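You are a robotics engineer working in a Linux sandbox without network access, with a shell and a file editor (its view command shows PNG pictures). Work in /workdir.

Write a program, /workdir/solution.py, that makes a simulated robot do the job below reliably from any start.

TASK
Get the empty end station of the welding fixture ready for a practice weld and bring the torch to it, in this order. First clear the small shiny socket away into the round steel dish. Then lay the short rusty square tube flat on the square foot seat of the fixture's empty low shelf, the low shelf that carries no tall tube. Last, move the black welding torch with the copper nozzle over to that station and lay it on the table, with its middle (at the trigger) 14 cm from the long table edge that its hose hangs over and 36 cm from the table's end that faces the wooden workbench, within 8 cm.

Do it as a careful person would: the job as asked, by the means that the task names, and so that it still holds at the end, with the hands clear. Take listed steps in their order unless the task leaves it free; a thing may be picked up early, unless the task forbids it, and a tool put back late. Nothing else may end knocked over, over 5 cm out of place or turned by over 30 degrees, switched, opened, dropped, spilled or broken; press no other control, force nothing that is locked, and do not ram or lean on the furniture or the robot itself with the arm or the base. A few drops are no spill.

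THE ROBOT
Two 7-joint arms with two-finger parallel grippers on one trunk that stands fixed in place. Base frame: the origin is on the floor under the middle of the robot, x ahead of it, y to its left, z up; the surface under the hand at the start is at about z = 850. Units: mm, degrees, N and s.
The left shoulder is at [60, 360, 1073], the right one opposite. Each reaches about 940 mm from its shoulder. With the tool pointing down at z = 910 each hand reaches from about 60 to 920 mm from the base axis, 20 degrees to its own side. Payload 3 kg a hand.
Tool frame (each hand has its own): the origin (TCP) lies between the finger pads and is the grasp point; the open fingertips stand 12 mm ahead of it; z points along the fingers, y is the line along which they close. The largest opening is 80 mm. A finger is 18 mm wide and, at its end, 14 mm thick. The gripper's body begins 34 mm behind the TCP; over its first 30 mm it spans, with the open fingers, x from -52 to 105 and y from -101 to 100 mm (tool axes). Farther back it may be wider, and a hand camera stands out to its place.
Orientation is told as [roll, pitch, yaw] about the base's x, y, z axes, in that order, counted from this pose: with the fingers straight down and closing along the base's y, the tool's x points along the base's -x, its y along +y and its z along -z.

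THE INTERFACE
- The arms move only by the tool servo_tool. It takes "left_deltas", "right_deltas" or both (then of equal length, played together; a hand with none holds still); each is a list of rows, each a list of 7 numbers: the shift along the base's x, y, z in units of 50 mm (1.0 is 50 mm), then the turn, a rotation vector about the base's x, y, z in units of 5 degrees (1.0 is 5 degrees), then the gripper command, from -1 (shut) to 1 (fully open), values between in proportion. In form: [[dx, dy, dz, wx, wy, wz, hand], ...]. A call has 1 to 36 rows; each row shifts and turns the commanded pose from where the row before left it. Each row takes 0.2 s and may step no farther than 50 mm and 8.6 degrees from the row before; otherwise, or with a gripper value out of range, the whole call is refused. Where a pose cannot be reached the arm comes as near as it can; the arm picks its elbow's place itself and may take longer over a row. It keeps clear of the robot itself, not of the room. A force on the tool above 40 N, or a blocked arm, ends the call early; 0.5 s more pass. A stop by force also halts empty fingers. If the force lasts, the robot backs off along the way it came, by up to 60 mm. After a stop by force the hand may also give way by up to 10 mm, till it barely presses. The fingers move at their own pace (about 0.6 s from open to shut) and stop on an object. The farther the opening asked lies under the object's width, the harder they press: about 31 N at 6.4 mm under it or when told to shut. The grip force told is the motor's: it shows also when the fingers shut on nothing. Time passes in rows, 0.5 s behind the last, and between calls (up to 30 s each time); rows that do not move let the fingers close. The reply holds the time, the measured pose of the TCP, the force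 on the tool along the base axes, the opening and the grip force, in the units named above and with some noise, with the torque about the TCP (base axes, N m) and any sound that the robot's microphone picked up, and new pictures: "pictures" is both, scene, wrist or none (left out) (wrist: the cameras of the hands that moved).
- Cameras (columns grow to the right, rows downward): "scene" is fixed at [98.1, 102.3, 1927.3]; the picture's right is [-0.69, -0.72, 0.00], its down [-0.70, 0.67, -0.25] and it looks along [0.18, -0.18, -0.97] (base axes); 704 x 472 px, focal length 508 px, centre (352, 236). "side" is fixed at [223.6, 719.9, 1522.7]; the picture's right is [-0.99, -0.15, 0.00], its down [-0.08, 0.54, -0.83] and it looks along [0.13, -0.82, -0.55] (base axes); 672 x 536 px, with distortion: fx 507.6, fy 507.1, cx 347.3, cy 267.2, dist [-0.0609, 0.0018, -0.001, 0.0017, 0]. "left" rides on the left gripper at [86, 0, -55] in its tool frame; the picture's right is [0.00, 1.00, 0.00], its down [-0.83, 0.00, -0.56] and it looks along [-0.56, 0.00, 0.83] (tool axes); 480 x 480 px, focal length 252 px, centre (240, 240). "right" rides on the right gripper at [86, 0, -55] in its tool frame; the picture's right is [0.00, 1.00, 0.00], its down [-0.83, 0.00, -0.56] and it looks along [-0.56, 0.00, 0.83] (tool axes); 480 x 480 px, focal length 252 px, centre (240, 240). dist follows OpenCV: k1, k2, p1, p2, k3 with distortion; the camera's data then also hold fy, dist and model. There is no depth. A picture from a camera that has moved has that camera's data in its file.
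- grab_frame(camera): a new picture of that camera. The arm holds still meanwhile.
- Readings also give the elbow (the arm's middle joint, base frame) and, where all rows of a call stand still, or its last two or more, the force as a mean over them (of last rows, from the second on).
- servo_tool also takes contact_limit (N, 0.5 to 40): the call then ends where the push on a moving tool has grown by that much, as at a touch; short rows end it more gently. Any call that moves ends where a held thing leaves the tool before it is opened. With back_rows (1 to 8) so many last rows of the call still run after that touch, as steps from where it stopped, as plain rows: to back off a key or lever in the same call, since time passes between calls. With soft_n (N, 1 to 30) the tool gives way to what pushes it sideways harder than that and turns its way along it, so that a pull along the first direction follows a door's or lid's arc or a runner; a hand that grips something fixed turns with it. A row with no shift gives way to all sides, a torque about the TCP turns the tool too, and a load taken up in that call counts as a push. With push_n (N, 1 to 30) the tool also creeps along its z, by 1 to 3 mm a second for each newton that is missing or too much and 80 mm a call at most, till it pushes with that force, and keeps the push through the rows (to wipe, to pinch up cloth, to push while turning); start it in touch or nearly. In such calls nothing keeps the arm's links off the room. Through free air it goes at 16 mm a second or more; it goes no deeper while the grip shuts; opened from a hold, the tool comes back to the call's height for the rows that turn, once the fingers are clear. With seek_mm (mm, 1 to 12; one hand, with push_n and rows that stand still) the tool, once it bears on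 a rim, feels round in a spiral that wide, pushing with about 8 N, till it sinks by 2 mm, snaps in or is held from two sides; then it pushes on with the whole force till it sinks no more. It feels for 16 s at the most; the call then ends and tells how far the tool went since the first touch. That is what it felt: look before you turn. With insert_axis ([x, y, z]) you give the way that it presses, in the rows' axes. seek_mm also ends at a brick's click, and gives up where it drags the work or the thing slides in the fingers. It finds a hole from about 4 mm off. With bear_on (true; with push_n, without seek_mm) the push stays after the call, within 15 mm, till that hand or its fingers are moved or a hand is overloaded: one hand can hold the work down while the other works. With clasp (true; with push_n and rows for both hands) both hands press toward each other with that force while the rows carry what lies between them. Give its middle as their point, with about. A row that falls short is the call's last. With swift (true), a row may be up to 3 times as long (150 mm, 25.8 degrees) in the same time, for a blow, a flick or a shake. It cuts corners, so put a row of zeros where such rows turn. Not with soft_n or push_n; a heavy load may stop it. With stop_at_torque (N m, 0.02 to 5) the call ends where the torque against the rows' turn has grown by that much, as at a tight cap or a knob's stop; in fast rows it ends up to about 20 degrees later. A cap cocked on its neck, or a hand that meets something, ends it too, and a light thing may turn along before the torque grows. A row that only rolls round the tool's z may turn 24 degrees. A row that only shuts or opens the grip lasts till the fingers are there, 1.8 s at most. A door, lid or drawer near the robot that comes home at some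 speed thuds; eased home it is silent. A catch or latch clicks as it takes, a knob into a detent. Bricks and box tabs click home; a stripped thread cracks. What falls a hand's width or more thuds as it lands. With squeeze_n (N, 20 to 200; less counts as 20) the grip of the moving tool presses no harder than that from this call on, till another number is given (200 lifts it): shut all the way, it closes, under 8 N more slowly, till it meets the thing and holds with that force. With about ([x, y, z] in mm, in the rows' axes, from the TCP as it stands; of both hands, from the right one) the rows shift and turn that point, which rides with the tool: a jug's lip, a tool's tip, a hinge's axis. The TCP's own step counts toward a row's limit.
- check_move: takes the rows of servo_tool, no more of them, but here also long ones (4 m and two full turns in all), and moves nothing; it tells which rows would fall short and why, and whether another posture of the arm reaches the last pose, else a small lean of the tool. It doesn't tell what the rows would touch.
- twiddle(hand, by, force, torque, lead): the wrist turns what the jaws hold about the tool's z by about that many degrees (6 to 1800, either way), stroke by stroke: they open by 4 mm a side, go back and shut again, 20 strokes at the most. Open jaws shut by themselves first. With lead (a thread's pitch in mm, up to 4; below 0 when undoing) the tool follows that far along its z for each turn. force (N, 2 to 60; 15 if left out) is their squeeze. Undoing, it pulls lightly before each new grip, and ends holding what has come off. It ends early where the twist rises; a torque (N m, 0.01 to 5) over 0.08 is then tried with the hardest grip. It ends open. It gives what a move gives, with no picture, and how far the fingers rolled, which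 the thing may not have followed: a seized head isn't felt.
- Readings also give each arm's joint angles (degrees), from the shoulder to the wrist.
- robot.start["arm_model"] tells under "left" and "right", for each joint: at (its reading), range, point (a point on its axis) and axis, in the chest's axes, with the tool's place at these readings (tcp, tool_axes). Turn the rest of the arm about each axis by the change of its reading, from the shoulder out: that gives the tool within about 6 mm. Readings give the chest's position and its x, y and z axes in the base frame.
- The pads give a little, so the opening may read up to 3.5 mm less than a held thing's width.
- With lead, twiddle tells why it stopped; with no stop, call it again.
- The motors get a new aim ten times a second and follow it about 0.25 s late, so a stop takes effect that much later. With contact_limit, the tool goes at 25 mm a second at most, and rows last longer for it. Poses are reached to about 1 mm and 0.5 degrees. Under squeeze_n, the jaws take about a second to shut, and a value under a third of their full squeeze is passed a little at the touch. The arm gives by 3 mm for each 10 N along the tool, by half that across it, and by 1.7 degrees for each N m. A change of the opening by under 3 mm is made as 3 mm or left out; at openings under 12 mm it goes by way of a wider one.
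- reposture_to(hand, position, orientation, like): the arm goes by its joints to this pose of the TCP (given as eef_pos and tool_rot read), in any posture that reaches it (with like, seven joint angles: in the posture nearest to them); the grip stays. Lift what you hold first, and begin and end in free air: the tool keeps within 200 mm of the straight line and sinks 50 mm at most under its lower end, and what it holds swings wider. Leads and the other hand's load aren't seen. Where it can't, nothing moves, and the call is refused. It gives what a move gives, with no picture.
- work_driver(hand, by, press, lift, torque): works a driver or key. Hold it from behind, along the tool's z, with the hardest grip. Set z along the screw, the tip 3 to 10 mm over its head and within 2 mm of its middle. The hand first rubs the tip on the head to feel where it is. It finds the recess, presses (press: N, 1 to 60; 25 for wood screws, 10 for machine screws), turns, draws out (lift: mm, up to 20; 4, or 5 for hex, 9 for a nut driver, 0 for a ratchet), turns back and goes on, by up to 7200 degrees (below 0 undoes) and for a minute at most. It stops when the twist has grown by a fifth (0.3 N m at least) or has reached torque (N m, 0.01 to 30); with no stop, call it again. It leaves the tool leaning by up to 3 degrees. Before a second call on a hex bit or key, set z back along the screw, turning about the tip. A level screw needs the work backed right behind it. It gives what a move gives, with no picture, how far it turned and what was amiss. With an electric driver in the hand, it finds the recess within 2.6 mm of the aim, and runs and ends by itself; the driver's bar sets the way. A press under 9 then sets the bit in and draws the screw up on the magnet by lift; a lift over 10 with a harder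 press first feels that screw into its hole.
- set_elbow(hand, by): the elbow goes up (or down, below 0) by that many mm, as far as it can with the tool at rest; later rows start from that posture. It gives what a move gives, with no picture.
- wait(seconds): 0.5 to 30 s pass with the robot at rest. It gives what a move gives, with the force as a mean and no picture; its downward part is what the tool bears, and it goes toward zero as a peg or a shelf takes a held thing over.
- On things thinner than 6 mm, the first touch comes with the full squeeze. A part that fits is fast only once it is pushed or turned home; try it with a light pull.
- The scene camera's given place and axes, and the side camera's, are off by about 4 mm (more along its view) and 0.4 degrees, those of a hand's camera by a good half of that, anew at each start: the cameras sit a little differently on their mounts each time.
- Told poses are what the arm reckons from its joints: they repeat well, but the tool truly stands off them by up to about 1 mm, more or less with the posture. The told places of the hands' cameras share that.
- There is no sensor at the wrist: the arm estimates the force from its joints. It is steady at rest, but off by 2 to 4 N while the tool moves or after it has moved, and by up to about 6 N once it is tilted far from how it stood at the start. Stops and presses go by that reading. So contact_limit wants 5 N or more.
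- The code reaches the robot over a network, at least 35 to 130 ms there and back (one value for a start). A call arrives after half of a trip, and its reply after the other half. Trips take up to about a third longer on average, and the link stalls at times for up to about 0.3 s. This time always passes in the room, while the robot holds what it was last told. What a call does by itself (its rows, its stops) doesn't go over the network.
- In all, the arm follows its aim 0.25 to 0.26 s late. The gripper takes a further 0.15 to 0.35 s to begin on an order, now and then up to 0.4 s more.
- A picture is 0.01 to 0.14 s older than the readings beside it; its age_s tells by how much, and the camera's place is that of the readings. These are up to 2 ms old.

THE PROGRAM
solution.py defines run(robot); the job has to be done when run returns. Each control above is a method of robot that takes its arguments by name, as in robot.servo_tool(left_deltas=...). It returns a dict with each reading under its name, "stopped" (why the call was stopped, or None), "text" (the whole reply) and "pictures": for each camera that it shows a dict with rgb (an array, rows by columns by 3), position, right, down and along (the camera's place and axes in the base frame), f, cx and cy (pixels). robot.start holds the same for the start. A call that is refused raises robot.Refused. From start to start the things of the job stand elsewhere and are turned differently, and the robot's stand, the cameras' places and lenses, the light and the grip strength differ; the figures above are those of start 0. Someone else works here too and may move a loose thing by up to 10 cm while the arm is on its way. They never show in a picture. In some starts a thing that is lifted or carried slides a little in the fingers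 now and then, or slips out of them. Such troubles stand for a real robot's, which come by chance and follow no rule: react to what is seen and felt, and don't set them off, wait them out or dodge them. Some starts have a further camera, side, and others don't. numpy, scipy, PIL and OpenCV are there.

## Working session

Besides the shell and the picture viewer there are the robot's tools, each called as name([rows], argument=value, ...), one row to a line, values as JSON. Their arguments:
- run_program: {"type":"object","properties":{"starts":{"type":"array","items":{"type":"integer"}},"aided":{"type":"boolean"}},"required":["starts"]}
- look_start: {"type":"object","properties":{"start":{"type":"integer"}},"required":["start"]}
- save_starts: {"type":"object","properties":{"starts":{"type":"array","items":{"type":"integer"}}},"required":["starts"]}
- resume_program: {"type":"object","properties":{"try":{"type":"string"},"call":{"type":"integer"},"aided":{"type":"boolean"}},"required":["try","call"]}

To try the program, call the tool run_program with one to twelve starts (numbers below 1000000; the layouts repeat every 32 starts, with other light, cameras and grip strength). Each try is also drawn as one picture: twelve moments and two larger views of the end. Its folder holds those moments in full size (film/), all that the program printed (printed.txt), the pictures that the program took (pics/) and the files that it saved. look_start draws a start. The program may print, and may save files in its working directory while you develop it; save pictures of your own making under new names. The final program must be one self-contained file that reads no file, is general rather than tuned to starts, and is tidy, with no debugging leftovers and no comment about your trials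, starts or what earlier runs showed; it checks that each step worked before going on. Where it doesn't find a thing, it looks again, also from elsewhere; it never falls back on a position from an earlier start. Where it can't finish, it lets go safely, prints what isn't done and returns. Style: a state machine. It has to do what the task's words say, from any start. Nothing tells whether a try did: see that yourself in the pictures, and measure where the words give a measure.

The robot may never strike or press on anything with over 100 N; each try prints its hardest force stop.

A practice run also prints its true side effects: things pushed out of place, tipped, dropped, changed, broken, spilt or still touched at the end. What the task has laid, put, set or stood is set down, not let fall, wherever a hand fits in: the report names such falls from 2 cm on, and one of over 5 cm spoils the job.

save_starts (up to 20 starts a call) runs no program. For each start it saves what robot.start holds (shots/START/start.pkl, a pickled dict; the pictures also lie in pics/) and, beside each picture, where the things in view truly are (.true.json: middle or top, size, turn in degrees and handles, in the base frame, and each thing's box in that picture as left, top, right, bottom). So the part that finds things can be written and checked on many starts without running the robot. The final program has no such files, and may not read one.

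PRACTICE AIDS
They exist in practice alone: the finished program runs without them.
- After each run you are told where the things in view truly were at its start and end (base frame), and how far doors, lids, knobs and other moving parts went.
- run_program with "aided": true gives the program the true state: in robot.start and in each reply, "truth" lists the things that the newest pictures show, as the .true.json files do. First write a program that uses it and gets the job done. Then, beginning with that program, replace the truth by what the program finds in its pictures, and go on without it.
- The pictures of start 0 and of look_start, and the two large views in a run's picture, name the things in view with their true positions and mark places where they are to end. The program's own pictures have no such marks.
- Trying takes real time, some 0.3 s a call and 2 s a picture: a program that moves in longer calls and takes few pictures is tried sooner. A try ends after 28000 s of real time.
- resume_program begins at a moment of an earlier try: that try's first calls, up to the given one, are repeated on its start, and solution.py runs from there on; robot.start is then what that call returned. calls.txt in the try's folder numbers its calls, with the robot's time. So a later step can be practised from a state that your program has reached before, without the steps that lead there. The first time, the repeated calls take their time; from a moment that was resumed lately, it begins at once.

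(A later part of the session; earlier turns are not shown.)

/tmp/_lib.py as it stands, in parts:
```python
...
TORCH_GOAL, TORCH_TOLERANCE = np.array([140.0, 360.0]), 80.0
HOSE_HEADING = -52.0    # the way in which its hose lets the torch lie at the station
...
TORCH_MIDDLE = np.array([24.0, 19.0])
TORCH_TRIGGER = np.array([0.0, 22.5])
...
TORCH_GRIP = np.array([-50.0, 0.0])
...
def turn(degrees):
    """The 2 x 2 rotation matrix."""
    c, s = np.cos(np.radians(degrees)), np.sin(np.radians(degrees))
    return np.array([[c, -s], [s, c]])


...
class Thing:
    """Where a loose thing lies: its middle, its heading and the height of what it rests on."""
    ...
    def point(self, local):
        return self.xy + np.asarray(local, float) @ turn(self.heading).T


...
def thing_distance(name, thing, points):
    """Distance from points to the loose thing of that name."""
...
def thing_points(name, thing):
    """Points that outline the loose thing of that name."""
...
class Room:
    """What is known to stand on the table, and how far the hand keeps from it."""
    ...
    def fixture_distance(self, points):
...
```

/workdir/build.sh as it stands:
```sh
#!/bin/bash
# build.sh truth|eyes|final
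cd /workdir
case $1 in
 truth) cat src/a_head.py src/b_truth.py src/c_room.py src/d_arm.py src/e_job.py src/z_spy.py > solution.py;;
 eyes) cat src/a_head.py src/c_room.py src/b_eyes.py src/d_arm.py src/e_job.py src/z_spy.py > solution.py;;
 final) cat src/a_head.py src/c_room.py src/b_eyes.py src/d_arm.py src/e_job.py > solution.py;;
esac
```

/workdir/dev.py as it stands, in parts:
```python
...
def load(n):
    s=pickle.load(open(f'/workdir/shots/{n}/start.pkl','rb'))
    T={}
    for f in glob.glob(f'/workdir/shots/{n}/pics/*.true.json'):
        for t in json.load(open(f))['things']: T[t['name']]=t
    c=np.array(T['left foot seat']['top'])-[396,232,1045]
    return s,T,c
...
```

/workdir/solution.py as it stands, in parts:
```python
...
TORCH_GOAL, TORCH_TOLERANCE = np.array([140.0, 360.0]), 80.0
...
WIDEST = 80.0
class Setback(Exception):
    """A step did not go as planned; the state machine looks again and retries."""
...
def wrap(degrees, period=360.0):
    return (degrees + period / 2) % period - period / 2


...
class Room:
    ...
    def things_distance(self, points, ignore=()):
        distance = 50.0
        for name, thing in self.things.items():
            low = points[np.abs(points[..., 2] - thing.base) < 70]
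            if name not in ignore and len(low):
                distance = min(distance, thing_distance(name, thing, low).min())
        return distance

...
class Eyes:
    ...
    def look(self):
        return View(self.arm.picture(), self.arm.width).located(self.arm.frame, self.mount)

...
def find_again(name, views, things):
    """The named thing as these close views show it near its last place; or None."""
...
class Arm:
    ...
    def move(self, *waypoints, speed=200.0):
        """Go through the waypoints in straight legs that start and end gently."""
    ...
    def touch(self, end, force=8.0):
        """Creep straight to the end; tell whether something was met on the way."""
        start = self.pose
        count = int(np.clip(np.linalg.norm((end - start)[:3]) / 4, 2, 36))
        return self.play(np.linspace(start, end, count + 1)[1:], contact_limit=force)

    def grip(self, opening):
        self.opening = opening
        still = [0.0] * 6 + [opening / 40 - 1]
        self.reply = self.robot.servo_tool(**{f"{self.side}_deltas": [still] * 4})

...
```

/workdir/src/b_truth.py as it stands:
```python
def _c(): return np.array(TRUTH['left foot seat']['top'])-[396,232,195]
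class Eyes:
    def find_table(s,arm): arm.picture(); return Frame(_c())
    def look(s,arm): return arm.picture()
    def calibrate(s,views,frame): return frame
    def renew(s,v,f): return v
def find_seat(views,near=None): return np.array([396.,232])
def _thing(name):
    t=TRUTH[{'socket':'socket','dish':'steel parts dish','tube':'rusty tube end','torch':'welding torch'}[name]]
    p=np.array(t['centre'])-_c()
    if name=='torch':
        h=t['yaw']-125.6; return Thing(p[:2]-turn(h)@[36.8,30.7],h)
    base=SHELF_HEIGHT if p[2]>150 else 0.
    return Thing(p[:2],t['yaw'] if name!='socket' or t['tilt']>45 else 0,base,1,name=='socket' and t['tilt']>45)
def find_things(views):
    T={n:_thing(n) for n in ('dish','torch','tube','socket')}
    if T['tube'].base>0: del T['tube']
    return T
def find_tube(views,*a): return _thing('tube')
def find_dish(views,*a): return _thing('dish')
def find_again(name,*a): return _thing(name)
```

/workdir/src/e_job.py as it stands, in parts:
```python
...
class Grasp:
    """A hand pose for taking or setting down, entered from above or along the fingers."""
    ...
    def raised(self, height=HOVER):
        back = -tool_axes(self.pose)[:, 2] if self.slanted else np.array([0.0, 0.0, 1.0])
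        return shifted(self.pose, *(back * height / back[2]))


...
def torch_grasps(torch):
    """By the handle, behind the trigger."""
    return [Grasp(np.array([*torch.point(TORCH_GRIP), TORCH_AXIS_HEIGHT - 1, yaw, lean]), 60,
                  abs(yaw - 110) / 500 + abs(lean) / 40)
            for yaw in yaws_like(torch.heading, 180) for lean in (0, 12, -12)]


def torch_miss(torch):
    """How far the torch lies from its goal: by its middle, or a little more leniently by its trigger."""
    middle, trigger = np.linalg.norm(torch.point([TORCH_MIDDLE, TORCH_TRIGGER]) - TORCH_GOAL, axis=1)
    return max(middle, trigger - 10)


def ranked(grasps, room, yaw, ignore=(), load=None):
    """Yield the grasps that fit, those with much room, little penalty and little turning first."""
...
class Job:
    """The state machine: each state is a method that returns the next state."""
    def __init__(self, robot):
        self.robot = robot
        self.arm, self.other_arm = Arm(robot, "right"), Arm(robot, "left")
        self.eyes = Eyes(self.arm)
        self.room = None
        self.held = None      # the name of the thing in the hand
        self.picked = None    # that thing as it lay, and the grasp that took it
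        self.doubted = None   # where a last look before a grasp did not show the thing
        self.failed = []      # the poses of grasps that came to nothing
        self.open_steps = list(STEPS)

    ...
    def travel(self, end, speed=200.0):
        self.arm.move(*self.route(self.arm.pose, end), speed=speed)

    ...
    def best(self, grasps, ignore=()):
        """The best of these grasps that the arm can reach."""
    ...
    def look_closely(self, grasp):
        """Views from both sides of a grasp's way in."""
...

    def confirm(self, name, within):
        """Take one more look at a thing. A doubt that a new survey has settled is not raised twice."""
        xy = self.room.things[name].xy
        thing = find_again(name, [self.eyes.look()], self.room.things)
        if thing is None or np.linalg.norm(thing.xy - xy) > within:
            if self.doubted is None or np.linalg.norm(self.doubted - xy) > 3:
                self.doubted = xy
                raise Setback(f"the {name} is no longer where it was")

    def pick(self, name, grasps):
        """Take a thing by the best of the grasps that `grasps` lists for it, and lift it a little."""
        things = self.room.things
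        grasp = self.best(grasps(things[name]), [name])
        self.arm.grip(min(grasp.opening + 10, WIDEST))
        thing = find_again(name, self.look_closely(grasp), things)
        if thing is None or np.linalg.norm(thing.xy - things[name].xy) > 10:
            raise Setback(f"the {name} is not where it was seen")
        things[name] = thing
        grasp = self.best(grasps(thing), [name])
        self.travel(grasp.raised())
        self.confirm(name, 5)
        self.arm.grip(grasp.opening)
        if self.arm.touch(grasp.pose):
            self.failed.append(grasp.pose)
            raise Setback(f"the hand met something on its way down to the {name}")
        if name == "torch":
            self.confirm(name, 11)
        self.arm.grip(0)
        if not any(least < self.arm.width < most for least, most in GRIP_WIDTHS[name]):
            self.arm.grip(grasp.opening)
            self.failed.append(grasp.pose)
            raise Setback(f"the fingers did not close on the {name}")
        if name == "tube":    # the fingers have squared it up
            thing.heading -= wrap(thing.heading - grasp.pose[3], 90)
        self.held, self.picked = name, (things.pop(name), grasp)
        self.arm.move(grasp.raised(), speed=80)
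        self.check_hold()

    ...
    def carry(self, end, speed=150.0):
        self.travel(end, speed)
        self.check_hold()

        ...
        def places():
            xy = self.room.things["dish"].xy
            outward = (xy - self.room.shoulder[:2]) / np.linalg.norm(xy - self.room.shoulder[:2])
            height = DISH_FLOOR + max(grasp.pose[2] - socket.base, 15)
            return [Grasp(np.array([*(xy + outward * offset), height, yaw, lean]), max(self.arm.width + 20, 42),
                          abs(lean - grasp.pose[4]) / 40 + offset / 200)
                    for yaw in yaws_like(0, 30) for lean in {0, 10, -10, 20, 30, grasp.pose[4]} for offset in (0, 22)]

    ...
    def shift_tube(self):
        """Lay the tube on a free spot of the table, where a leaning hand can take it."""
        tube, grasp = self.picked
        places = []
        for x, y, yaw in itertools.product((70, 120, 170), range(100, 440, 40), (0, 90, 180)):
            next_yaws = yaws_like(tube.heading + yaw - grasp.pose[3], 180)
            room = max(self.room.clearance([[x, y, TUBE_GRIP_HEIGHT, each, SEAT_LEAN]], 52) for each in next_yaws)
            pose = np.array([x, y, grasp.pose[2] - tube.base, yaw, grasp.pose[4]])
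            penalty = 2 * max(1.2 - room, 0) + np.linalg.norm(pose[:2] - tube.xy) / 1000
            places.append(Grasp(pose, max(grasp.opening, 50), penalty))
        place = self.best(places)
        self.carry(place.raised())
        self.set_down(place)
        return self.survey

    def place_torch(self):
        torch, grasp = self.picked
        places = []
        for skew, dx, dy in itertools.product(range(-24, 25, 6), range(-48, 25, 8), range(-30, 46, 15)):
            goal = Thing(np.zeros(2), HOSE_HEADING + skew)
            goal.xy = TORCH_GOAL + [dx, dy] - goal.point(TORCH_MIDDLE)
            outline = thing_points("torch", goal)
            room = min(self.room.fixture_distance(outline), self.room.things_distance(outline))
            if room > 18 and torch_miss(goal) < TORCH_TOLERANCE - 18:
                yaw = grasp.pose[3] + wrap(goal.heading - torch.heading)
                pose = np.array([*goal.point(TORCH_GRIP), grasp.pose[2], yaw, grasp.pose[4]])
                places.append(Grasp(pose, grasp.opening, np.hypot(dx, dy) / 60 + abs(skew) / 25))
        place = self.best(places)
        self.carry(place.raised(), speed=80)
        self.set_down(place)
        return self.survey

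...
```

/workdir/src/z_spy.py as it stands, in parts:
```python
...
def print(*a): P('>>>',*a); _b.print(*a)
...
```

View /workdir/v/s156.png

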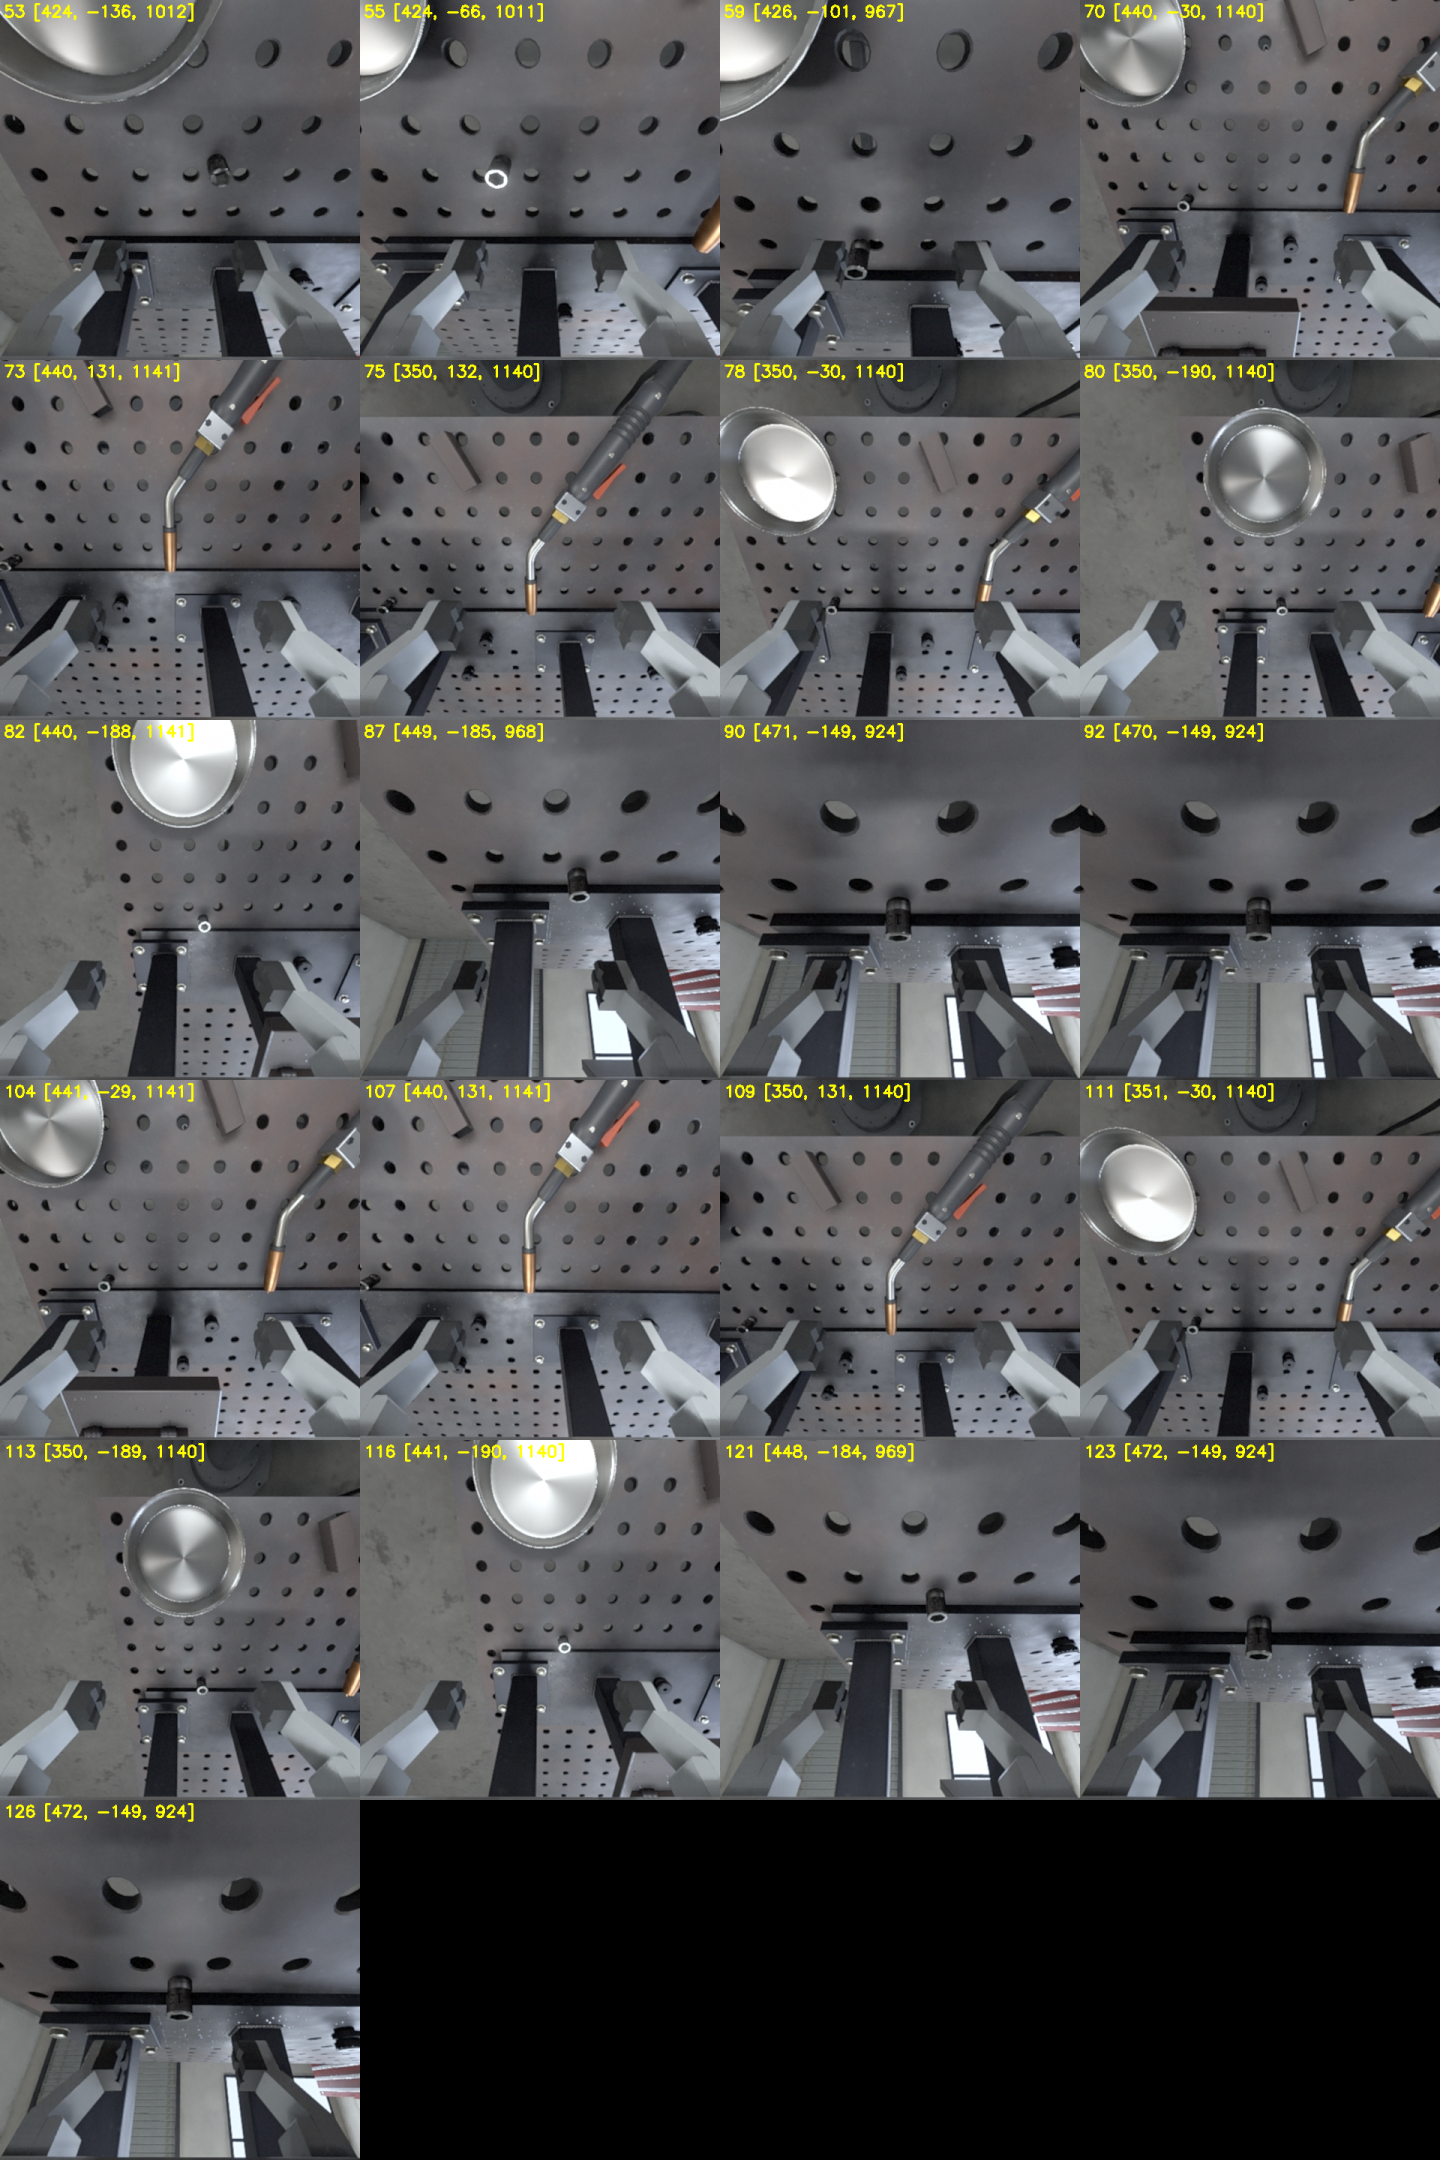

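View /workdir/v/s154.png

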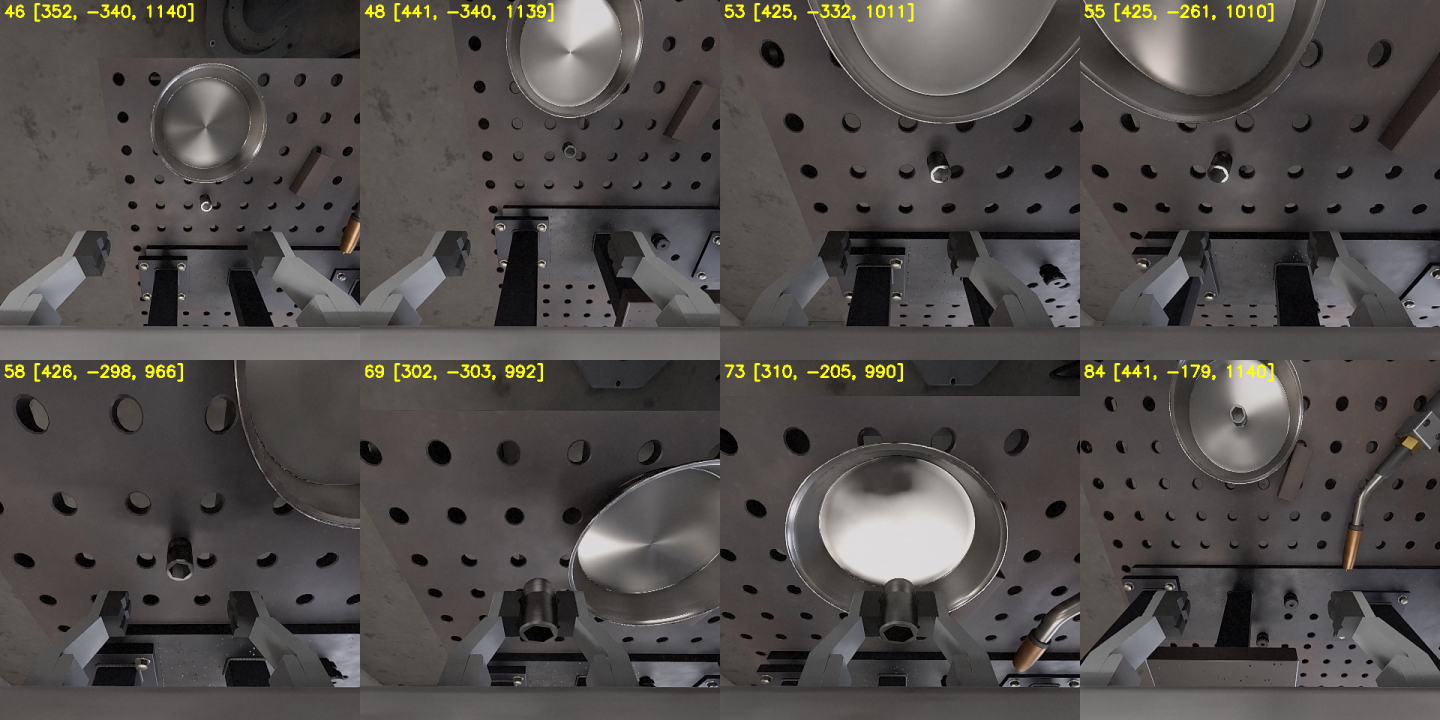

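```bash
cd /workdir && cat t_c.py && sed -n 1,60p lib.py && cat cover.py | head -60
```

```text
from lib import *
import sys,time
def mk():
    R=Room(np.array([-240,90,223.]),np.array([396,232.]))
    R.things={'dish':Thing(np.array([120,90.])),'torch':Thing(np.array([66.5,503]),-36)}
    return R
R=mk()
for x in (270,282,292,300):
    out=[]
    for y in (50,130,180,230,280,330,400):
        s=''
        for h in range(0,180,15):
            t=Thing(np.array([x,y],float),h)
            if thing_points("tube",t)[:,0].max()>340: s+=' '; continue
            g=next(ranked(tube_grasps(t),R,0,['tube']),None)
            s+="-" if g is None else "E" if g.opening==80 else str(min(9,int(10*R.clearance([g.raised(),g.pose],g.opening,["tube"]))))
        out.append(s)
    print(x,' | '.join(out),flush=True)
import os
_src=''.join(open(f'/workdir/src/{n}.py').read() for n in ('a_head','c_room','b_eyes' if os.path.exists('/workdir/src/b_eyes.py') else 'b_truth','d_arm','e_job'))
open('/tmp/_lib.py','w').write(_src)
exec(compile(_src,'/tmp/_lib.py','exec'))
import sys,time
from lib import *
from dev import load
rng=np.random.default_rng(int(sys.argv[2]) if len(sys.argv)>2 else 0)
name=sys.argv[1]
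res=[]
for n in range(32):
    s,T,c=load(n); c=c+[0,0,850]
    sh=np.add(s['arm_model']['right']['point'][1],s['chest position'])-c
    for k in range(4):
        room=Room(sh,np.array([396.,232]))
        for nm,tn in {'socket':'socket','dish':'steel parts dish','tube':'rusty tube end','torch':'welding torch'}.items():
            t=T[tn]; p=np.array(t['centre'])-c
            room.things[nm]=Thing(p[:2]-turn(t['yaw']-125.6)@[36.8,30.7],t['yaw']-125.6) if nm=='torch' else Thing(p[:2],t['yaw'] if nm=='tube' else 0)
        th=room.things[name]
        if k:
            x0=th.xy.copy(); h0=th.heading
            for _ in range(100):
                a=rng.uniform(0,360); th.xy=x0+turn(a)@[rng.uniform(50,100),0]
                if name=='tube': th.heading=h0+rng.uniform(-20,20)
                P=thing_points(name,th)
                if th.xy.min()>12 and room.fixture_distance(P)>3 and room.things_distance(P,[name])>3 and np.linalg.norm(th.xy-room.things['dish'].xy)>80: break
        if name=='tube': room.things['socket']=Thing(room.things['dish'].xy,0,14)
        t0=time.time(); g=None
        home=camera_pose(140,110,290,0,11)
        for cand in itertools.islice(ranked({'socket':socket_grasps,'tube':tube_grasps}[name](th),room,0,[name]),25):
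            try: room.route(home,cand.raised(),cand.opening); g=cand; break
            except Setback: pass
        r=room.clearance([g.raised(),g.pose],g.opening,[name]) if g else -1
        res.append((k,r,g.pose[4] if g else 99))
        if r<0.55 or (name=='tube' and k==0 and g.pose[4]!=27): print(n,k,th.xy.round(),round(th.heading),'room %.2f'%r,g and (g.pose[3:].round(),g.opening,g.slanted),'%.1fs'%(time.time()-t0))
res=np.array(res)
for k in (0,1):
    m=(res[:,0]>0)==k; print(k,dict(zip(*[x.tolist() for x in np.unique(res[m,2],return_counts=True)])))
```

```bash
cd /workdir && cat > t_d.py <<'EOF'
import sys,time
from lib import *
from dev import load
from multiprocessing import Pool
def setup(n):
    s,T,c=load(n); c=c+[0,0,850]
    sh=np.add(s['arm_model']['right']['point'][1],s['chest position'])-c
    room=Room(sh,np.array([396.,232]))
    for nm,tn in {'socket':'socket','dish':'steel parts dish','tube':'rusty tube end','torch':'welding torch'}.items():
        t=T[tn]; p=np.array(t['centre'])-c
        room.things[nm]=Thing(p[:2]-turn(t['yaw']-125.6)@[36.8,30.7],t['yaw']-125.6) if nm=='torch' else Thing(p[:2],t['yaw'] if nm=='tube' else 0)
    return room
class FakeArm:
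    pose=np.array([60,460,60,130,0.]); width=33; opening=0
    def reaches(s,p): return True
def torch_case(dxy):
    room=setup(2); room.things={'dish':Thing(np.array(dxy,float)),'torch':room.things['torch']}
    torch=room.things['torch']
    g=next(ranked(torch_grasps(torch),room,0,['torch']),None)
    if g is None: return 'G'
    j=Job.__new__(Job); j.room=room; j.arm=FakeArm(); j.arm.pose=g.raised(); j.held='torch'; j.picked=(room.things.pop('torch'),g); j.failed=[]
    got=[]
    j.carry=lambda *a,**k:None; j.set_down=got.append
    try: j.place_torch()
    except Setback: return ' --'
    p=got[0].pose; h=torch.heading+p[3]-g.pose[3]; t=Thing(p[:2]-turn(h)@TORCH_GRIP,h)
    return '%3d'%np.linalg.norm(t.point(TORCH_MIDDLE)-TORCH_GOAL)
if __name__=='__main__':
    D=np.array([setup(n).things['dish'].xy for n in range(32)]); print('dish starts',D.min(0),D.max(0)); print(D[np.argsort(-D[:,1])][:8])
    xs=range(60,250,20); 
    with Pool(4) as P:
        print('   ',*['%3d'%x for x in xs])
        for y in (190,205,220,235,250,265):
            print(y,*P.map(torch_case,[(x,y) for x in xs]),flush=True)
EOF
timeout 560 python3 t_d.py
```

```text
dish starts [62. 58.] [179. 150.]
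[[125. 150.]
 [ 87. 147.]
 [ 93. 136.]
 [ 89. 130.]
 [170. 128.]
 [ 85. 127.]
 [ 91. 122.]
 [174. 117.]]
     60  80 100 120 140 160 180 200 220 240
190  16  16  16  21  34  47  47  --  --  --
205  16  16  21  34  47  --  --  --  --  --
220  16  16  34  47  --  --  --  --  --  56
235  16  21  47  --  --  --  --  --  56  43
250  21  34  47  --  --  --  --  56  38  43
265  34  47  --  --  --  --  --  56  28  31
```

```bash
cd /workdir && cat > t_e.py <<'EOF'
from lib import *
from t_d import setup
room=setup(2)
C=[]
for skew,dx,dy in itertools.product(range(-30,37,3),range(-72,73,6),range(-72,73,6)):
    if np.hypot(dx,dy)>72: continue
    g=Thing(np.zeros(2),HOSE_HEADING+skew); g.xy=TORCH_GOAL+[dx,dy]-g.point(TORCH_MIDDLE)
    o=thing_points('torch',g); m,t=np.linalg.norm(g.point([TORCH_MIDDLE,TORCH_TRIGGER])-TORCH_GOAL,axis=1)
    f=room.fixture_distance(o)
    if f>0: C.append((o,m,t,f,skew,dx,dy))
O=np.array([c[0] for c in C]); M,T,F=(np.array([c[i] for c in C]) for i in (1,2,3))
xs=range(100,250,20)
for title,ok in (('mid<62 trig<72',(M<62)&(T<72)),('mid<70 trig<77',(M<70)&(T<77)),('mid<70',M<70)):
    print(title); print('   ',*['%14d'%x for x in xs])
    for y in (190,205,220,235,250):
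        row=[]
        for x in xs:
            d=thing_distance('dish',Thing(np.array([x,y],float)),O[ok]).min(1); r=np.minimum(d,F[ok]); i=r.argmax(); c=[C[k] for k in np.flatnonzero(ok)][i]
            row.append('%2d(%3d%4d%4d)'%(r[i],*c[4:]))
        print(y,*row)
EOF
timeout 560 python3 t_e.py
```

```text
mid<62 trig<72
               100            120            140            160            180            200            220            240
190 41(-18   6  48) 35(-15   6  48) 27(-15  12  48) 24(  3 -30  36) 19(  0 -18  42) 18(  6 -30  36) 15( 12 -42  24) 24(-30 -54 -30)
205 34(-15   6  48) 26(-12   6  48) 21( -6  -6  48) 16( -3  -6  48) 14(  9 -30  36) 13(  9 -30  36) 20(-30 -54 -30) 34(-30 -54 -30)
220 29(-24  42  36) 20(-12  12  48) 14(  9 -30  36) 10( 12 -30  36)  7( 12 -30  36) 17(-30 -36 -48) 30(-30 -30 -54) 44(-30 -54 -30)
235 24(-27  54  24) 15(-12  18  48)  8( 12 -30  36)  4( 33 -48   6) 14(-30 -54 -30) 27(-30 -42 -42) 40(-30 -36 -48) 50(-30 -54 -30)
250 22(-24  48  30) 12(-21  54  24)  3(  3  -6  48)  3(-30 -60 -12) 20(-30 -54 -30) 37(-30 -54 -30) 50(-30 -54 -30) 50(-30 -60 -12)
mid<70 trig<77
               100            120            140            160            180            200            220            240
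190 42(-24  24  48) 35( -9 -12  48) 30(  0 -30  42) 26( -3 -18  48) 23(  6 -36  36) 18(  6 -30  42) 18(  6 -30  42) 32(-30 -60 -36)
205 36(-21  24  48) 27( -6 -12  48) 21( -3 -18  48) 19(  0 -18  48) 16(  6 -30  42) 15(-30 -36 -60) 28(-30 -60 -36) 42(-30 -60 -36)
220 30(-21  30  48) 22(-18  30  48) 16( -6   0  54) 13( -3   0  54) 12(-30 -48 -48) 25(-30 -42 -54) 38(-30 -36 -60) 50(-30 -60 -36)
235 26(-30  66   6) 17( -6   0  54) 11( 15 -36  36)  6( 18 -36  36) 22(-30 -60 -36) 35(-30 -54 -42) 48(-30 -60 -36) 50(-30 -66 -18)
250 23(-30  66  12) 13(-24  60  24)  5(  0   0  54) 11(-30 -66 -18) 26(-30 -60 -36) 45(-30 -60 -36) 50(-30 -66 -18) 50(-30 -66 -18)
mid<70
               100            120            140            160            180            200            220            240
190 50(-24  18  66) 43( -6 -30  60) 39( -3 -36  60) 35(  0 -36  60) 31( 12 -60  36) 29(  3 -36  60) 29(  6 -42  54) 32(-30 -60 -36)
205 43(-18   6  66) 36(-12  -6  66) 32( -6 -18  66) 29(  3 -36  60) 24( 18 -60  36) 24( 18 -60  36) 28(-30 -60 -36) 42(-30 -60 -36)
220 35(-18  12  66) 29(  3 -36  60) 24( -3 -18  66) 22(  6 -36  60) 19( 21 -60  36) 25(-30 -42 -54) 38(-30 -36 -60) 50(-30 -60 -36)
235 29(-21  30  60) 22(  6 -36  60) 18(  9 -36  60) 15( 36 -66  18) 22(-30 -60 -36) 35(-30 -54 -42) 48(-30 -60 -36) 50(-30 -66 -18)
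250 25(-30  66  18) 17(  9 -36  60) 14( 30 -60  36) 13( 33 -60  36) 26(-30 -60 -36) 45(-30 -60 -36) 50(-30 -66 -18) 50(-30 -66 -18)
```

```bash
cd /workdir && cp solution.py final_v1.py && python3 - <<'EOF'
p='src/e_job.py'; s=open(p).read()
old=s[s.index('    def confirm(self, name, within):'):s.index('        self.arm.grip(0)\n')]
new='''    def confirm(self, name, views, within):
        """The thing as these views show it at its place. A doubt that a new survey has settled is not raised twice."""
        before = self.room.things[name]
        thing = find_again(name, views, self.room.things)
        if thing and np.linalg.norm(thing.xy - before.xy) <= within:
            return thing
        if self.doubted is None or np.linalg.norm(self.doubted - before.xy) > 3:
            self.doubted = before.xy
            raise Setback(f"the {name} does not show where it was seen")
        return before

    def pick(self, name, grasps):
        """Take a thing by the best of the grasps that `grasps` lists for it, and lift it a little."""
        things = self.room.things
        grasp = self.best(grasps(things[name]), [name])
        self.arm.grip(min(grasp.opening + 10, WIDEST))
        things[name] = thing = self.confirm(name, self.look_closely(grasp), 10)
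        grasp = self.best(grasps(thing), [name])
        self.travel(grasp.raised())
        self.confirm(name, [self.eyes.look()], 5)
        self.arm.grip(grasp.opening)
        if self.arm.touch(grasp.pose):
            self.failed.append(grasp.pose)
            raise Setback(f"the hand met something on its way down to the {name}")
        if name == "torch":
            self.confirm(name, [self.eyes.look()], 11)
'''
s=s.replace(old,new)
s=s.replace("self.doubted = None   # where a last look before a grasp did not show the thing","self.doubted = None   # where a look before a grasp did not show the thing")
old=s[s.index('        for skew, dx, dy in itertools.product(range(-24, 25, 6)'):s.index('        place = self.best(places)\n        self.carry(place.raised(), speed=80)')]
new='''        for skew, dx, dy in itertools.product(range(-24, 25, 6), range(-54, 55, 6), range(-48, 49, 12)):
            goal = Thing(np.zeros(2), HOSE_HEADING + skew)
            goal.xy = TORCH_GOAL + [dx, dy] - goal.point(TORCH_MIDDLE)
            if torch_miss(goal) > TORCH_TOLERANCE - 18:
                continue
            outline = thing_points("torch", goal)
            room = min(self.room.fixture_distance(outline), self.room.things_distance(outline))
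            if room > 6:
                yaw = grasp.pose[3] + wrap(goal.heading - torch.heading)
                pose = np.array([*goal.point(TORCH_GRIP), grasp.pose[2], yaw, grasp.pose[4]])
                penalty = np.hypot(dx, dy) / 60 + abs(skew) / 25 + max(18 - room, 0) / 8
                places.append(Grasp(pose, grasp.opening, penalty))
'''
s=s.replace(old,new)
open(p,'w').write(s)
EOF
sed -i 's/for y in (190,205,220,235,250,265)/for y in (120,190,205,220,235,250,265)/' t_d.py; time timeout 560 python3 t_d.py; python3 - <<'EOF'
import time
from t_d import *
for d in ((120,100),(95,243),(160,220)):
    t=time.process_time(); r=torch_case(d); print(d,r,time.process_time()-t)
EOF
```

```text
dish starts [62. 58.] [179. 150.]
[[125. 150.]
 [ 87. 147.]
 [ 93. 136.]
 [ 89. 130.]
 [170. 128.]
 [ 85. 127.]
 [ 91. 122.]
 [174. 117.]]
     60  80 100 120 140 160 180 200 220 240
120   0   0   0   0   0   0   0   0   0  18
190   0   0   0  21  30  40  40  46  43  43
205   0   0   0  30  40  48  48  48  46  60
220   0   0  30  37  48  48  46  --  60  50
235   0   0  40  36  48  --  --  60  53  40
250   0  40  48  48  --  --  59  55  55  43
265  12  36  51  --  --  --  59  60  43  43
(120, 100)   0 0.8635718109999997
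(95, 243)  40 1.2970055779999998
(160, 220)  48 0.9678450619999999
real	1m1.654s
user	1m58.502s
sys	0m0.615s
```

```bash
cd /workdir && python3 - <<'EOF'
from t_d import *
room=setup(2)
for skew in (-6,0,6):
  for dx in (-24,-18,-12,-6,0):
    g=Thing(np.zeros(2),HOSE_HEADING+skew); g.xy=TORCH_GOAL+[dx,0]-g.point(TORCH_MIDDLE); o=thing_points('torch',g)
    print(skew,dx,g.xy.round(1),'room',round(room.fixture_distance(o),1),'tip',o[o[:,0].argmax()].round(1), 'true middle',g.point([36.8,30.7]).round(1),'trigger',g.point(TORCH_TRIGGER).round(1))
EOF
```

```text
-6 -24 [ 87.2 370.3] room 38.9 tip [278.  206.5  22. ] true middle [132.7 355.3] trigger [106.3 382.2]
-6 -18 [ 93.2 370.3] room 33.3 tip [284.  206.5  22. ] true middle [138.7 355.3] trigger [112.3 382.2]
-6 -12 [ 99.2 370.3] room 27.8 tip [290.  206.5  22. ] true middle [144.7 355.3] trigger [118.3 382.2]
-6 -6 [105.2 370.3] room 22.5 tip [296.  206.5  22. ] true middle [150.7 355.3] trigger [124.3 382.2]
-6 0 [111.2 370.3] room 17.7 tip [302.  206.5  22. ] true middle [156.7 355.3] trigger [130.3 382.2]
0 -24 [ 86.3 367.2] room 25.0 tip [293.1 224.3  22. ] true middle [133.1 357.1] trigger [104.  381.1]
0 -18 [ 92.3 367.2] room 19.9 tip [299.1 224.3  22. ] true middle [139.1 357.1] trigger [110.  381.1]
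0 -12 [ 98.3 367.2] room 15.5 tip [305.1 224.3  22. ] true middle [145.1 357.1] trigger [116.  381.1]
0 -6 [104.3 367.2] room 12.6 tip [311.1 224.3  22. ] true middle [151.1 357.1] trigger [122.  381.1]
0 0 [110.3 367.2] room 6.6 tip [317.1 224.3  22. ] true middle [157.1 357.1] trigger [128.  381.1]
6 -24 [ 85.7 364.1] room 14.8 tip [306.3 243.5  22. ] true middle [133.3 358.9] trigger [101.8 379.7]
6 -18 [ 91.7 364.1] room 10.6 tip [312.3 243.5  22. ] true middle [139.3 358.9] trigger [107.8 379.7]
6 -12 [ 97.7 364.1] room 4.7 tip [318.3 243.5  22. ] true middle [145.3 358.9] trigger [113.8 379.7]
6 -6 [103.7 364.1] room 1.0 tip [324.3 243.5  22. ] true middle [151.3 358.9] trigger [119.8 379.7]
6 0 [109.7 364.1] room 1.0 tip [330.3 243.5  22. ] true middle [157.3 358.9] trigger [125.8 379.7]
```

```bash
cd /workdir && sed -i 's|np.hypot(dx, dy) / 60 + abs(skew) / 25 + max|np.hypot(dx, dy) / 60 + abs(skew) / 18 + max|' src/e_job.py && timeout 500 python3 t_d.py | tail -8 && cat > odd5.py <<'EOF'
# dev: before the torch's turn, drag the dish next to the torch's goal
_pt=Job.pick_torch; _N=[0]
def _p(self):
    if _N[0]: return _pt(self)
    _N[0]=1
    d=self.room.things['dish'].xy; goal=np.array(GOALS[int(d[0]+d[1])//3%len(GOALS)],float); u=(goal-d)/np.linalg.norm(goal-d)
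    _b.print('dish to',goal)
    self.arm.grip(0); a=d+u*45; b=goal+u*55
    self.arm.move(np.array([*a,140,0,0])); self.arm.move(np.array([*a,33,0,0]),speed=60); self.arm.move(np.array([*b,33,0,0]),speed=50)
    self.arm.move(np.array([*(b-u*10),33,0,0]),np.array([*(b-u*10),140,0,0]))
    return self.survey
_p.__name__='pick_torch'; Job.pick_torch=_p
GOALS=[(160,215),(180,205),(135,235)]
EOF
./build.sh eyes; cat odd5.py >> solution.py; python3 -m py_compile solution.py && echo ok
```

```text
     60  80 100 120 140 160 180 200 220 240
120  18  18  18  18  18  18  18  18  18  18
190  18  18  18  21  30  40  40  46  43  43
205  18  18  21  30  40  48  48  48  46  60
220  18  18  30  37  48  48  46  --  60  50
235  18  21  40  36  48  --  --  60  53  56
250  21  40  48  48  --  --  59  55  55  60
265  30  37  48  --  --  --  59  60  55  60
ok
```

run_program(starts=[101,106,107], aided=true)

```text
start 101: the program ran to its end; ended at 355 s after 201 calls; force stops 0; side effects: parts dish was pushed out of place; picture: runs/017_start101/film.png
truly, at the start (base frame, mm): socket middle [551.0, -31.0, 864.0], turned -63.0 degrees; steel parts dish middle [515.0, -269.0, 871.0], turned -100.0 degrees; rusty tube end middle [509.0, -95.0, 863.0], turned -75.0 degrees; left foot seat top [746.0, -118.0, 1045.0], turned 90.0 degrees; welding torch middle [463.0, 154.0, 868.0], turned 90.0 degrees; welding table rear corner top [485.0, -140.0, 850.0], turned 90.0 degrees; left push clamp plunger middle [739.0, -170.0, 1336.0], slid to 12.1 (shut -1.0, open 14.0); left push clamp lever middle [779.0, -186.0, 1336.0], turned to 98.0 degrees (shut 0.0, open 98.0); left clamp lever middle [771.0, -297.0, 1381.0], turned to -0.0 degrees (shut 0.0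, open 58.0); left clamp bar middle [787.0, -162.0, 1381.0], turned to 0.0 degrees (shut -1.0, open 82.0); middle clamp bar middle [786.0, 162.0, 1182.0], turned to 0.0 degrees (shut -1.0, open 82.0); mitred upright middle [746.0, 419.0, 1299.0], turned -90.0 degrees; welding fixture middle [763.0, 152.0, 1156.0], turned 90.0 degrees; torch trigger middle [430.0, 171.0, 867.0], slid to -0.0 (shut 0.0, open 5.0); right clamp bar middle [787.0, 460.0, 1387.0], turned to 0.0 degrees (shut -1.0, open 82.0); foot plate middle [741.0, 426.0, 1048.0], turned 90.0 degrees
truly, at the end (base frame, mm): socket middle [509.0, -133.0, 878.0], turned -62.0 degrees; steel parts dish middle [508.0, -132.0, 871.0], turned -102.0 degrees; rusty tube end middle [745.0, -117.0, 1058.0], turned 180.0 degrees; left foot seat top [746.0, -118.0, 1045.0], turned 90.0 degrees; welding torch middle [499.0, 54.0, 868.0], turned 73.0 degrees; welding table rear corner top [485.0, -140.0, 850.0], turned 90.0 degrees; gas nozzle middle [626.0, -76.0, 868.0], turned 73.0 degrees; torch trigger middle [472.0, 80.0, 868.0], slid to -0.0 (shut 0.0, open 5.0); knurled table bolt middle [725.0, -25.0, 862.0], turned 90.0 degrees; left push clamp plunger middle [739.0, -170.0, 1336.0], slid to 12.1 (shut -1.0, open 14.0); welding fixture middle [763.0, 152.0, 1156.0], turned 90.0 degrees; left push clamp lever middle [779.0, -186.0, 1336.0], turned to 98.0 degrees (shut 0.0, open 98.0); middle clamp bar middle [786.0, 162.0, 1182.0], turned to -0.0 degrees (shut -1.0, open 82.0); left clamp bar middle [787.0, -162.0, 1381.0], turned to -0.0 degrees (shut -1.0, open 82.0); knurled table bolt middle [825.0, -75.0, 862.0], turned 90.0 degrees; left clamp lever middle [771.0, -297.0, 1381.0], turned to 0.0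 degrees (shut 0.0, open 58.0)
truly, parts that move: left push clamp plunger slides from -1 (shut) to 14 (open) mm: 12.1 at the start, 12.1 to 12.1 on the way, 12.1 at the end; left push clamp lever turns from 0 (shut) to 98 (open) degrees: 98 at the start, 98 to 98 on the way, 98 at the end; left clamp lever turns from 0 (shut) to 58 (open) degrees: -0 at the start, -0 to -0 on the way, 0 at the end; left clamp bar turns from -1 (shut) to 82 (open) degrees: 0 at the start, 0 to 0 on the way, -0 at the end; middle clamp bar turns from -1 (shut) to 82 (open) degrees: 0 at the start, 0 to 0 on the way, -0 at the end; torch trigger slides from 0 (shut) to 5 (open) mm: -0 at the start, -0 to -0 on the way, -0 at the end; right clamp bar turns from -1 (shut) to 82 (open) degrees: 0 at the start, 0 to 0 on the way, 0 at the end; middle clamp lever turns from 0 (shut) to 58 (open) degrees: -0 at the start, -0 to -0 on the way, -0 at the end
dish to [160. 215.]
Done.

start 106: the program ran to its end; ended at 366 s after 200 calls; force stops 0; side effects: parts dish was pushed out of place; picture: runs/017_start106/film.png
truly, at the start (base frame, mm): socket middle [484.0, -237.0, 864.0], turned 130.0 degrees; steel parts dish middle [341.0, -228.0, 871.0], turned -94.0 degrees; rusty tube end middle [408.0, -90.0, 863.0], turned -115.0 degrees; left foot seat top [646.0, -118.0, 1045.0], turned 90.0 degrees; welding torch middle [350.0, 130.0, 868.0], turned 77.0 degrees; welding table rear corner top [385.0, -140.0, 850.0], turned 90.0 degrees; middle clamp bar middle [686.0, 162.0, 1182.0], turned to 0.0 degrees (shut -1.0, open 82.0); welding fixture middle [663.0, 152.0, 1156.0], turned 90.0 degrees; mitred upright middle [646.0, 419.0, 1299.0], turned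 -90.0 degrees; middle clamp lever middle [822.0, 162.0, 1168.0], turned to -0.0 degrees (shut 0.0, open 58.0)
truly, at the end (base frame, mm): socket middle [408.0, -100.0, 878.0], turned 151.0 degrees; steel parts dish middle [388.0, -110.0, 871.0], turned -93.0 degrees; rusty tube end middle [648.0, -116.0, 1058.0], turned 0.0 degrees; left foot seat top [646.0, -118.0, 1045.0], turned 90.0 degrees; welding torch middle [406.0, 54.0, 868.0], turned 73.0 degrees; welding table rear corner top [385.0, -140.0, 850.0], turned 90.0 degrees; gas nozzle middle [531.0, -77.0, 868.0], turned 73.0 degrees; torch trigger middle [379.0, 80.0, 868.0], slid to -0.0 (shut 0.0, open 5.0); knurled table bolt middle [625.0, -25.0, 862.0], turned 90.0 degrees; welding fixture middle [663.0, 152.0, 1156.0], turned 90.0 degrees; mitred upright middle [646.0, 419.0, 1298.0], turned -90.0 degrees; middle clamp bar middle [686.0, 162.0, 1182.0], turned to -0.0 degrees (shut -1.0, open 82.0); knurled table bolt middle [725.0, -75.0, 862.0], turned 90.0 degrees; foot plate middle [641.0, 426.0, 1048.0], turned 90.0 degrees
truly, parts that move: middle clamp bar turns from -1 (shut) to 82 (open) degrees: 0 at the start, 0 to 0 on the way, -0 at the end; middle clamp lever turns from 0 (shut) to 58 (open) degrees: -0 at the start, -0 to -0 on the way, -0 at the end; torch trigger slides from 0 (shut) to 5 (open) mm: -0 at the start, -0 to -0 on the way, -0 at the end
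dish to [135. 235.]
Done.

start 107: the program ran to its end; ended at 395 s after 226 calls; force stops 0; side effects: parts dish was pushed out of place; picture: runs/017_start107/film.png
truly, at the start (base frame, mm): socket middle [506.0, -82.0, 864.0], turned -156.0 degrees; steel parts dish middle [396.0, -348.0, 871.0], turned -48.0 degrees; rusty tube end middle [456.0, -156.0, 863.0], turned -40.0 degrees; left foot seat top [696.0, -218.0, 1045.0], turned 90.0 degrees; welding torch middle [413.0, 54.0, 868.0], turned 90.0 degrees; welding table rear corner top [435.0, -240.0, 850.0], turned 90.0 degrees; middle clamp bar middle [736.0, 62.0, 1182.0], turned to 0.0 degrees (shut -1.0, open 82.0); welding fixture middle [713.0, 52.0, 1156.0], turned 90.0 degrees; mitred upright middle [696.0, 319.0, 1299.0], turned -90.0 degrees; left clamp lever middle [721.0, -397.0, 1381.0], turned to -0.0 degrees (shut 0.0, open 58.0); middle clamp lever middle [872.0, 62.0, 1168.0], turned to -0.0 degrees (shut 0.0, open 58.0); left push clamp lever middle [729.0, -286.0, 1336.0], turned to 98.0 degrees (shut 0.0, open 98.0); left clamp bar middle [737.0, -262.0, 1381.0], turned to 0.0 degrees (shut -1.0, open 82.0); foot plate middle [691.0, 326.0, 1048.0], turned 90.0 degrees; gas nozzle middle [571.0, -36.0, 872.0], turned 90.0 degrees; knurled table bolt middle [675.0, 175.0, 862.0], turned 90.0 degrees
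truly, at the end (base frame, mm): socket middle [462.0, -232.0, 878.0], turned -136.0 degrees; steel parts dish middle [462.0, -232.0, 871.0], turned -47.0 degrees; rusty tube end middle [696.0, -218.0, 1058.0], turned 0.0 degrees; left foot seat top [696.0, -218.0, 1045.0], turned 90.0 degrees; welding torch middle [450.0, -46.0, 868.0], turned 73.0 degrees; welding table rear corner top [435.0, -240.0, 850.0], turned 90.0 degrees; gas nozzle middle [575.0, -177.0, 868.0], turned 73.0 degrees; torch trigger middle [423.0, -20.0, 868.0], slid to -0.0 (shut 0.0, open 5.0); knurled table bolt middle [675.0, -125.0, 862.0], turned 90.0 degrees; welding fixture middle [713.0, 52.0, 1156.0], turned 90.0 degrees; left push clamp lever middle [729.0, -286.0, 1336.0], turned to 98.0 degrees (shut 0.0, open 98.0); middle clamp bar middle [736.0, 62.0, 1182.0], turned to -0.0 degrees (shut -1.0, open 82.0); left clamp bar middle [737.0, -262.0, 1381.0], turned to -0.0 degrees (shut -1.0, open 82.0); knurled table bolt middle [775.0, -175.0, 862.0], turned 90.0 degrees
truly, parts that move: middle clamp bar turns from -1 (shut) to 82 (open) degrees: 0 at the start, 0 to 0 on the way, -0 at the end; left clamp lever turns from 0 (shut) to 58 (open) degrees: -0 at the start, -0 to -0 on the way, 0 at the end; middle clamp lever turns from 0 (shut) to 58 (open) degrees: -0 at the start, -0 to -0 on the way, -0 at the end; left push clamp lever turns from 0 (shut) to 98 (open) degrees: 98 at the start, 98 to 98 on the way, 98 at the end; left clamp bar turns from -1 (shut) to 82 (open) degrees: 0 at the start, 0 to 0 on the way, -0 at the end; torch trigger slides from 0 (shut) to 5 (open) mm: -0 at the start, -0 to -0 on the way, -0 at the end
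pick_socket: the socket does not show where it was seen
dish to [160. 215.]
Done.
```

```bash
cd /workdir && ./build.sh final && python3 -m py_compile solution.py && awk 'length>120' solution.py; md5sum solution.py; cp solution.py final_v2.py
```

```text
b7e895803820c70bb00a0647a2700020  solution.py
```

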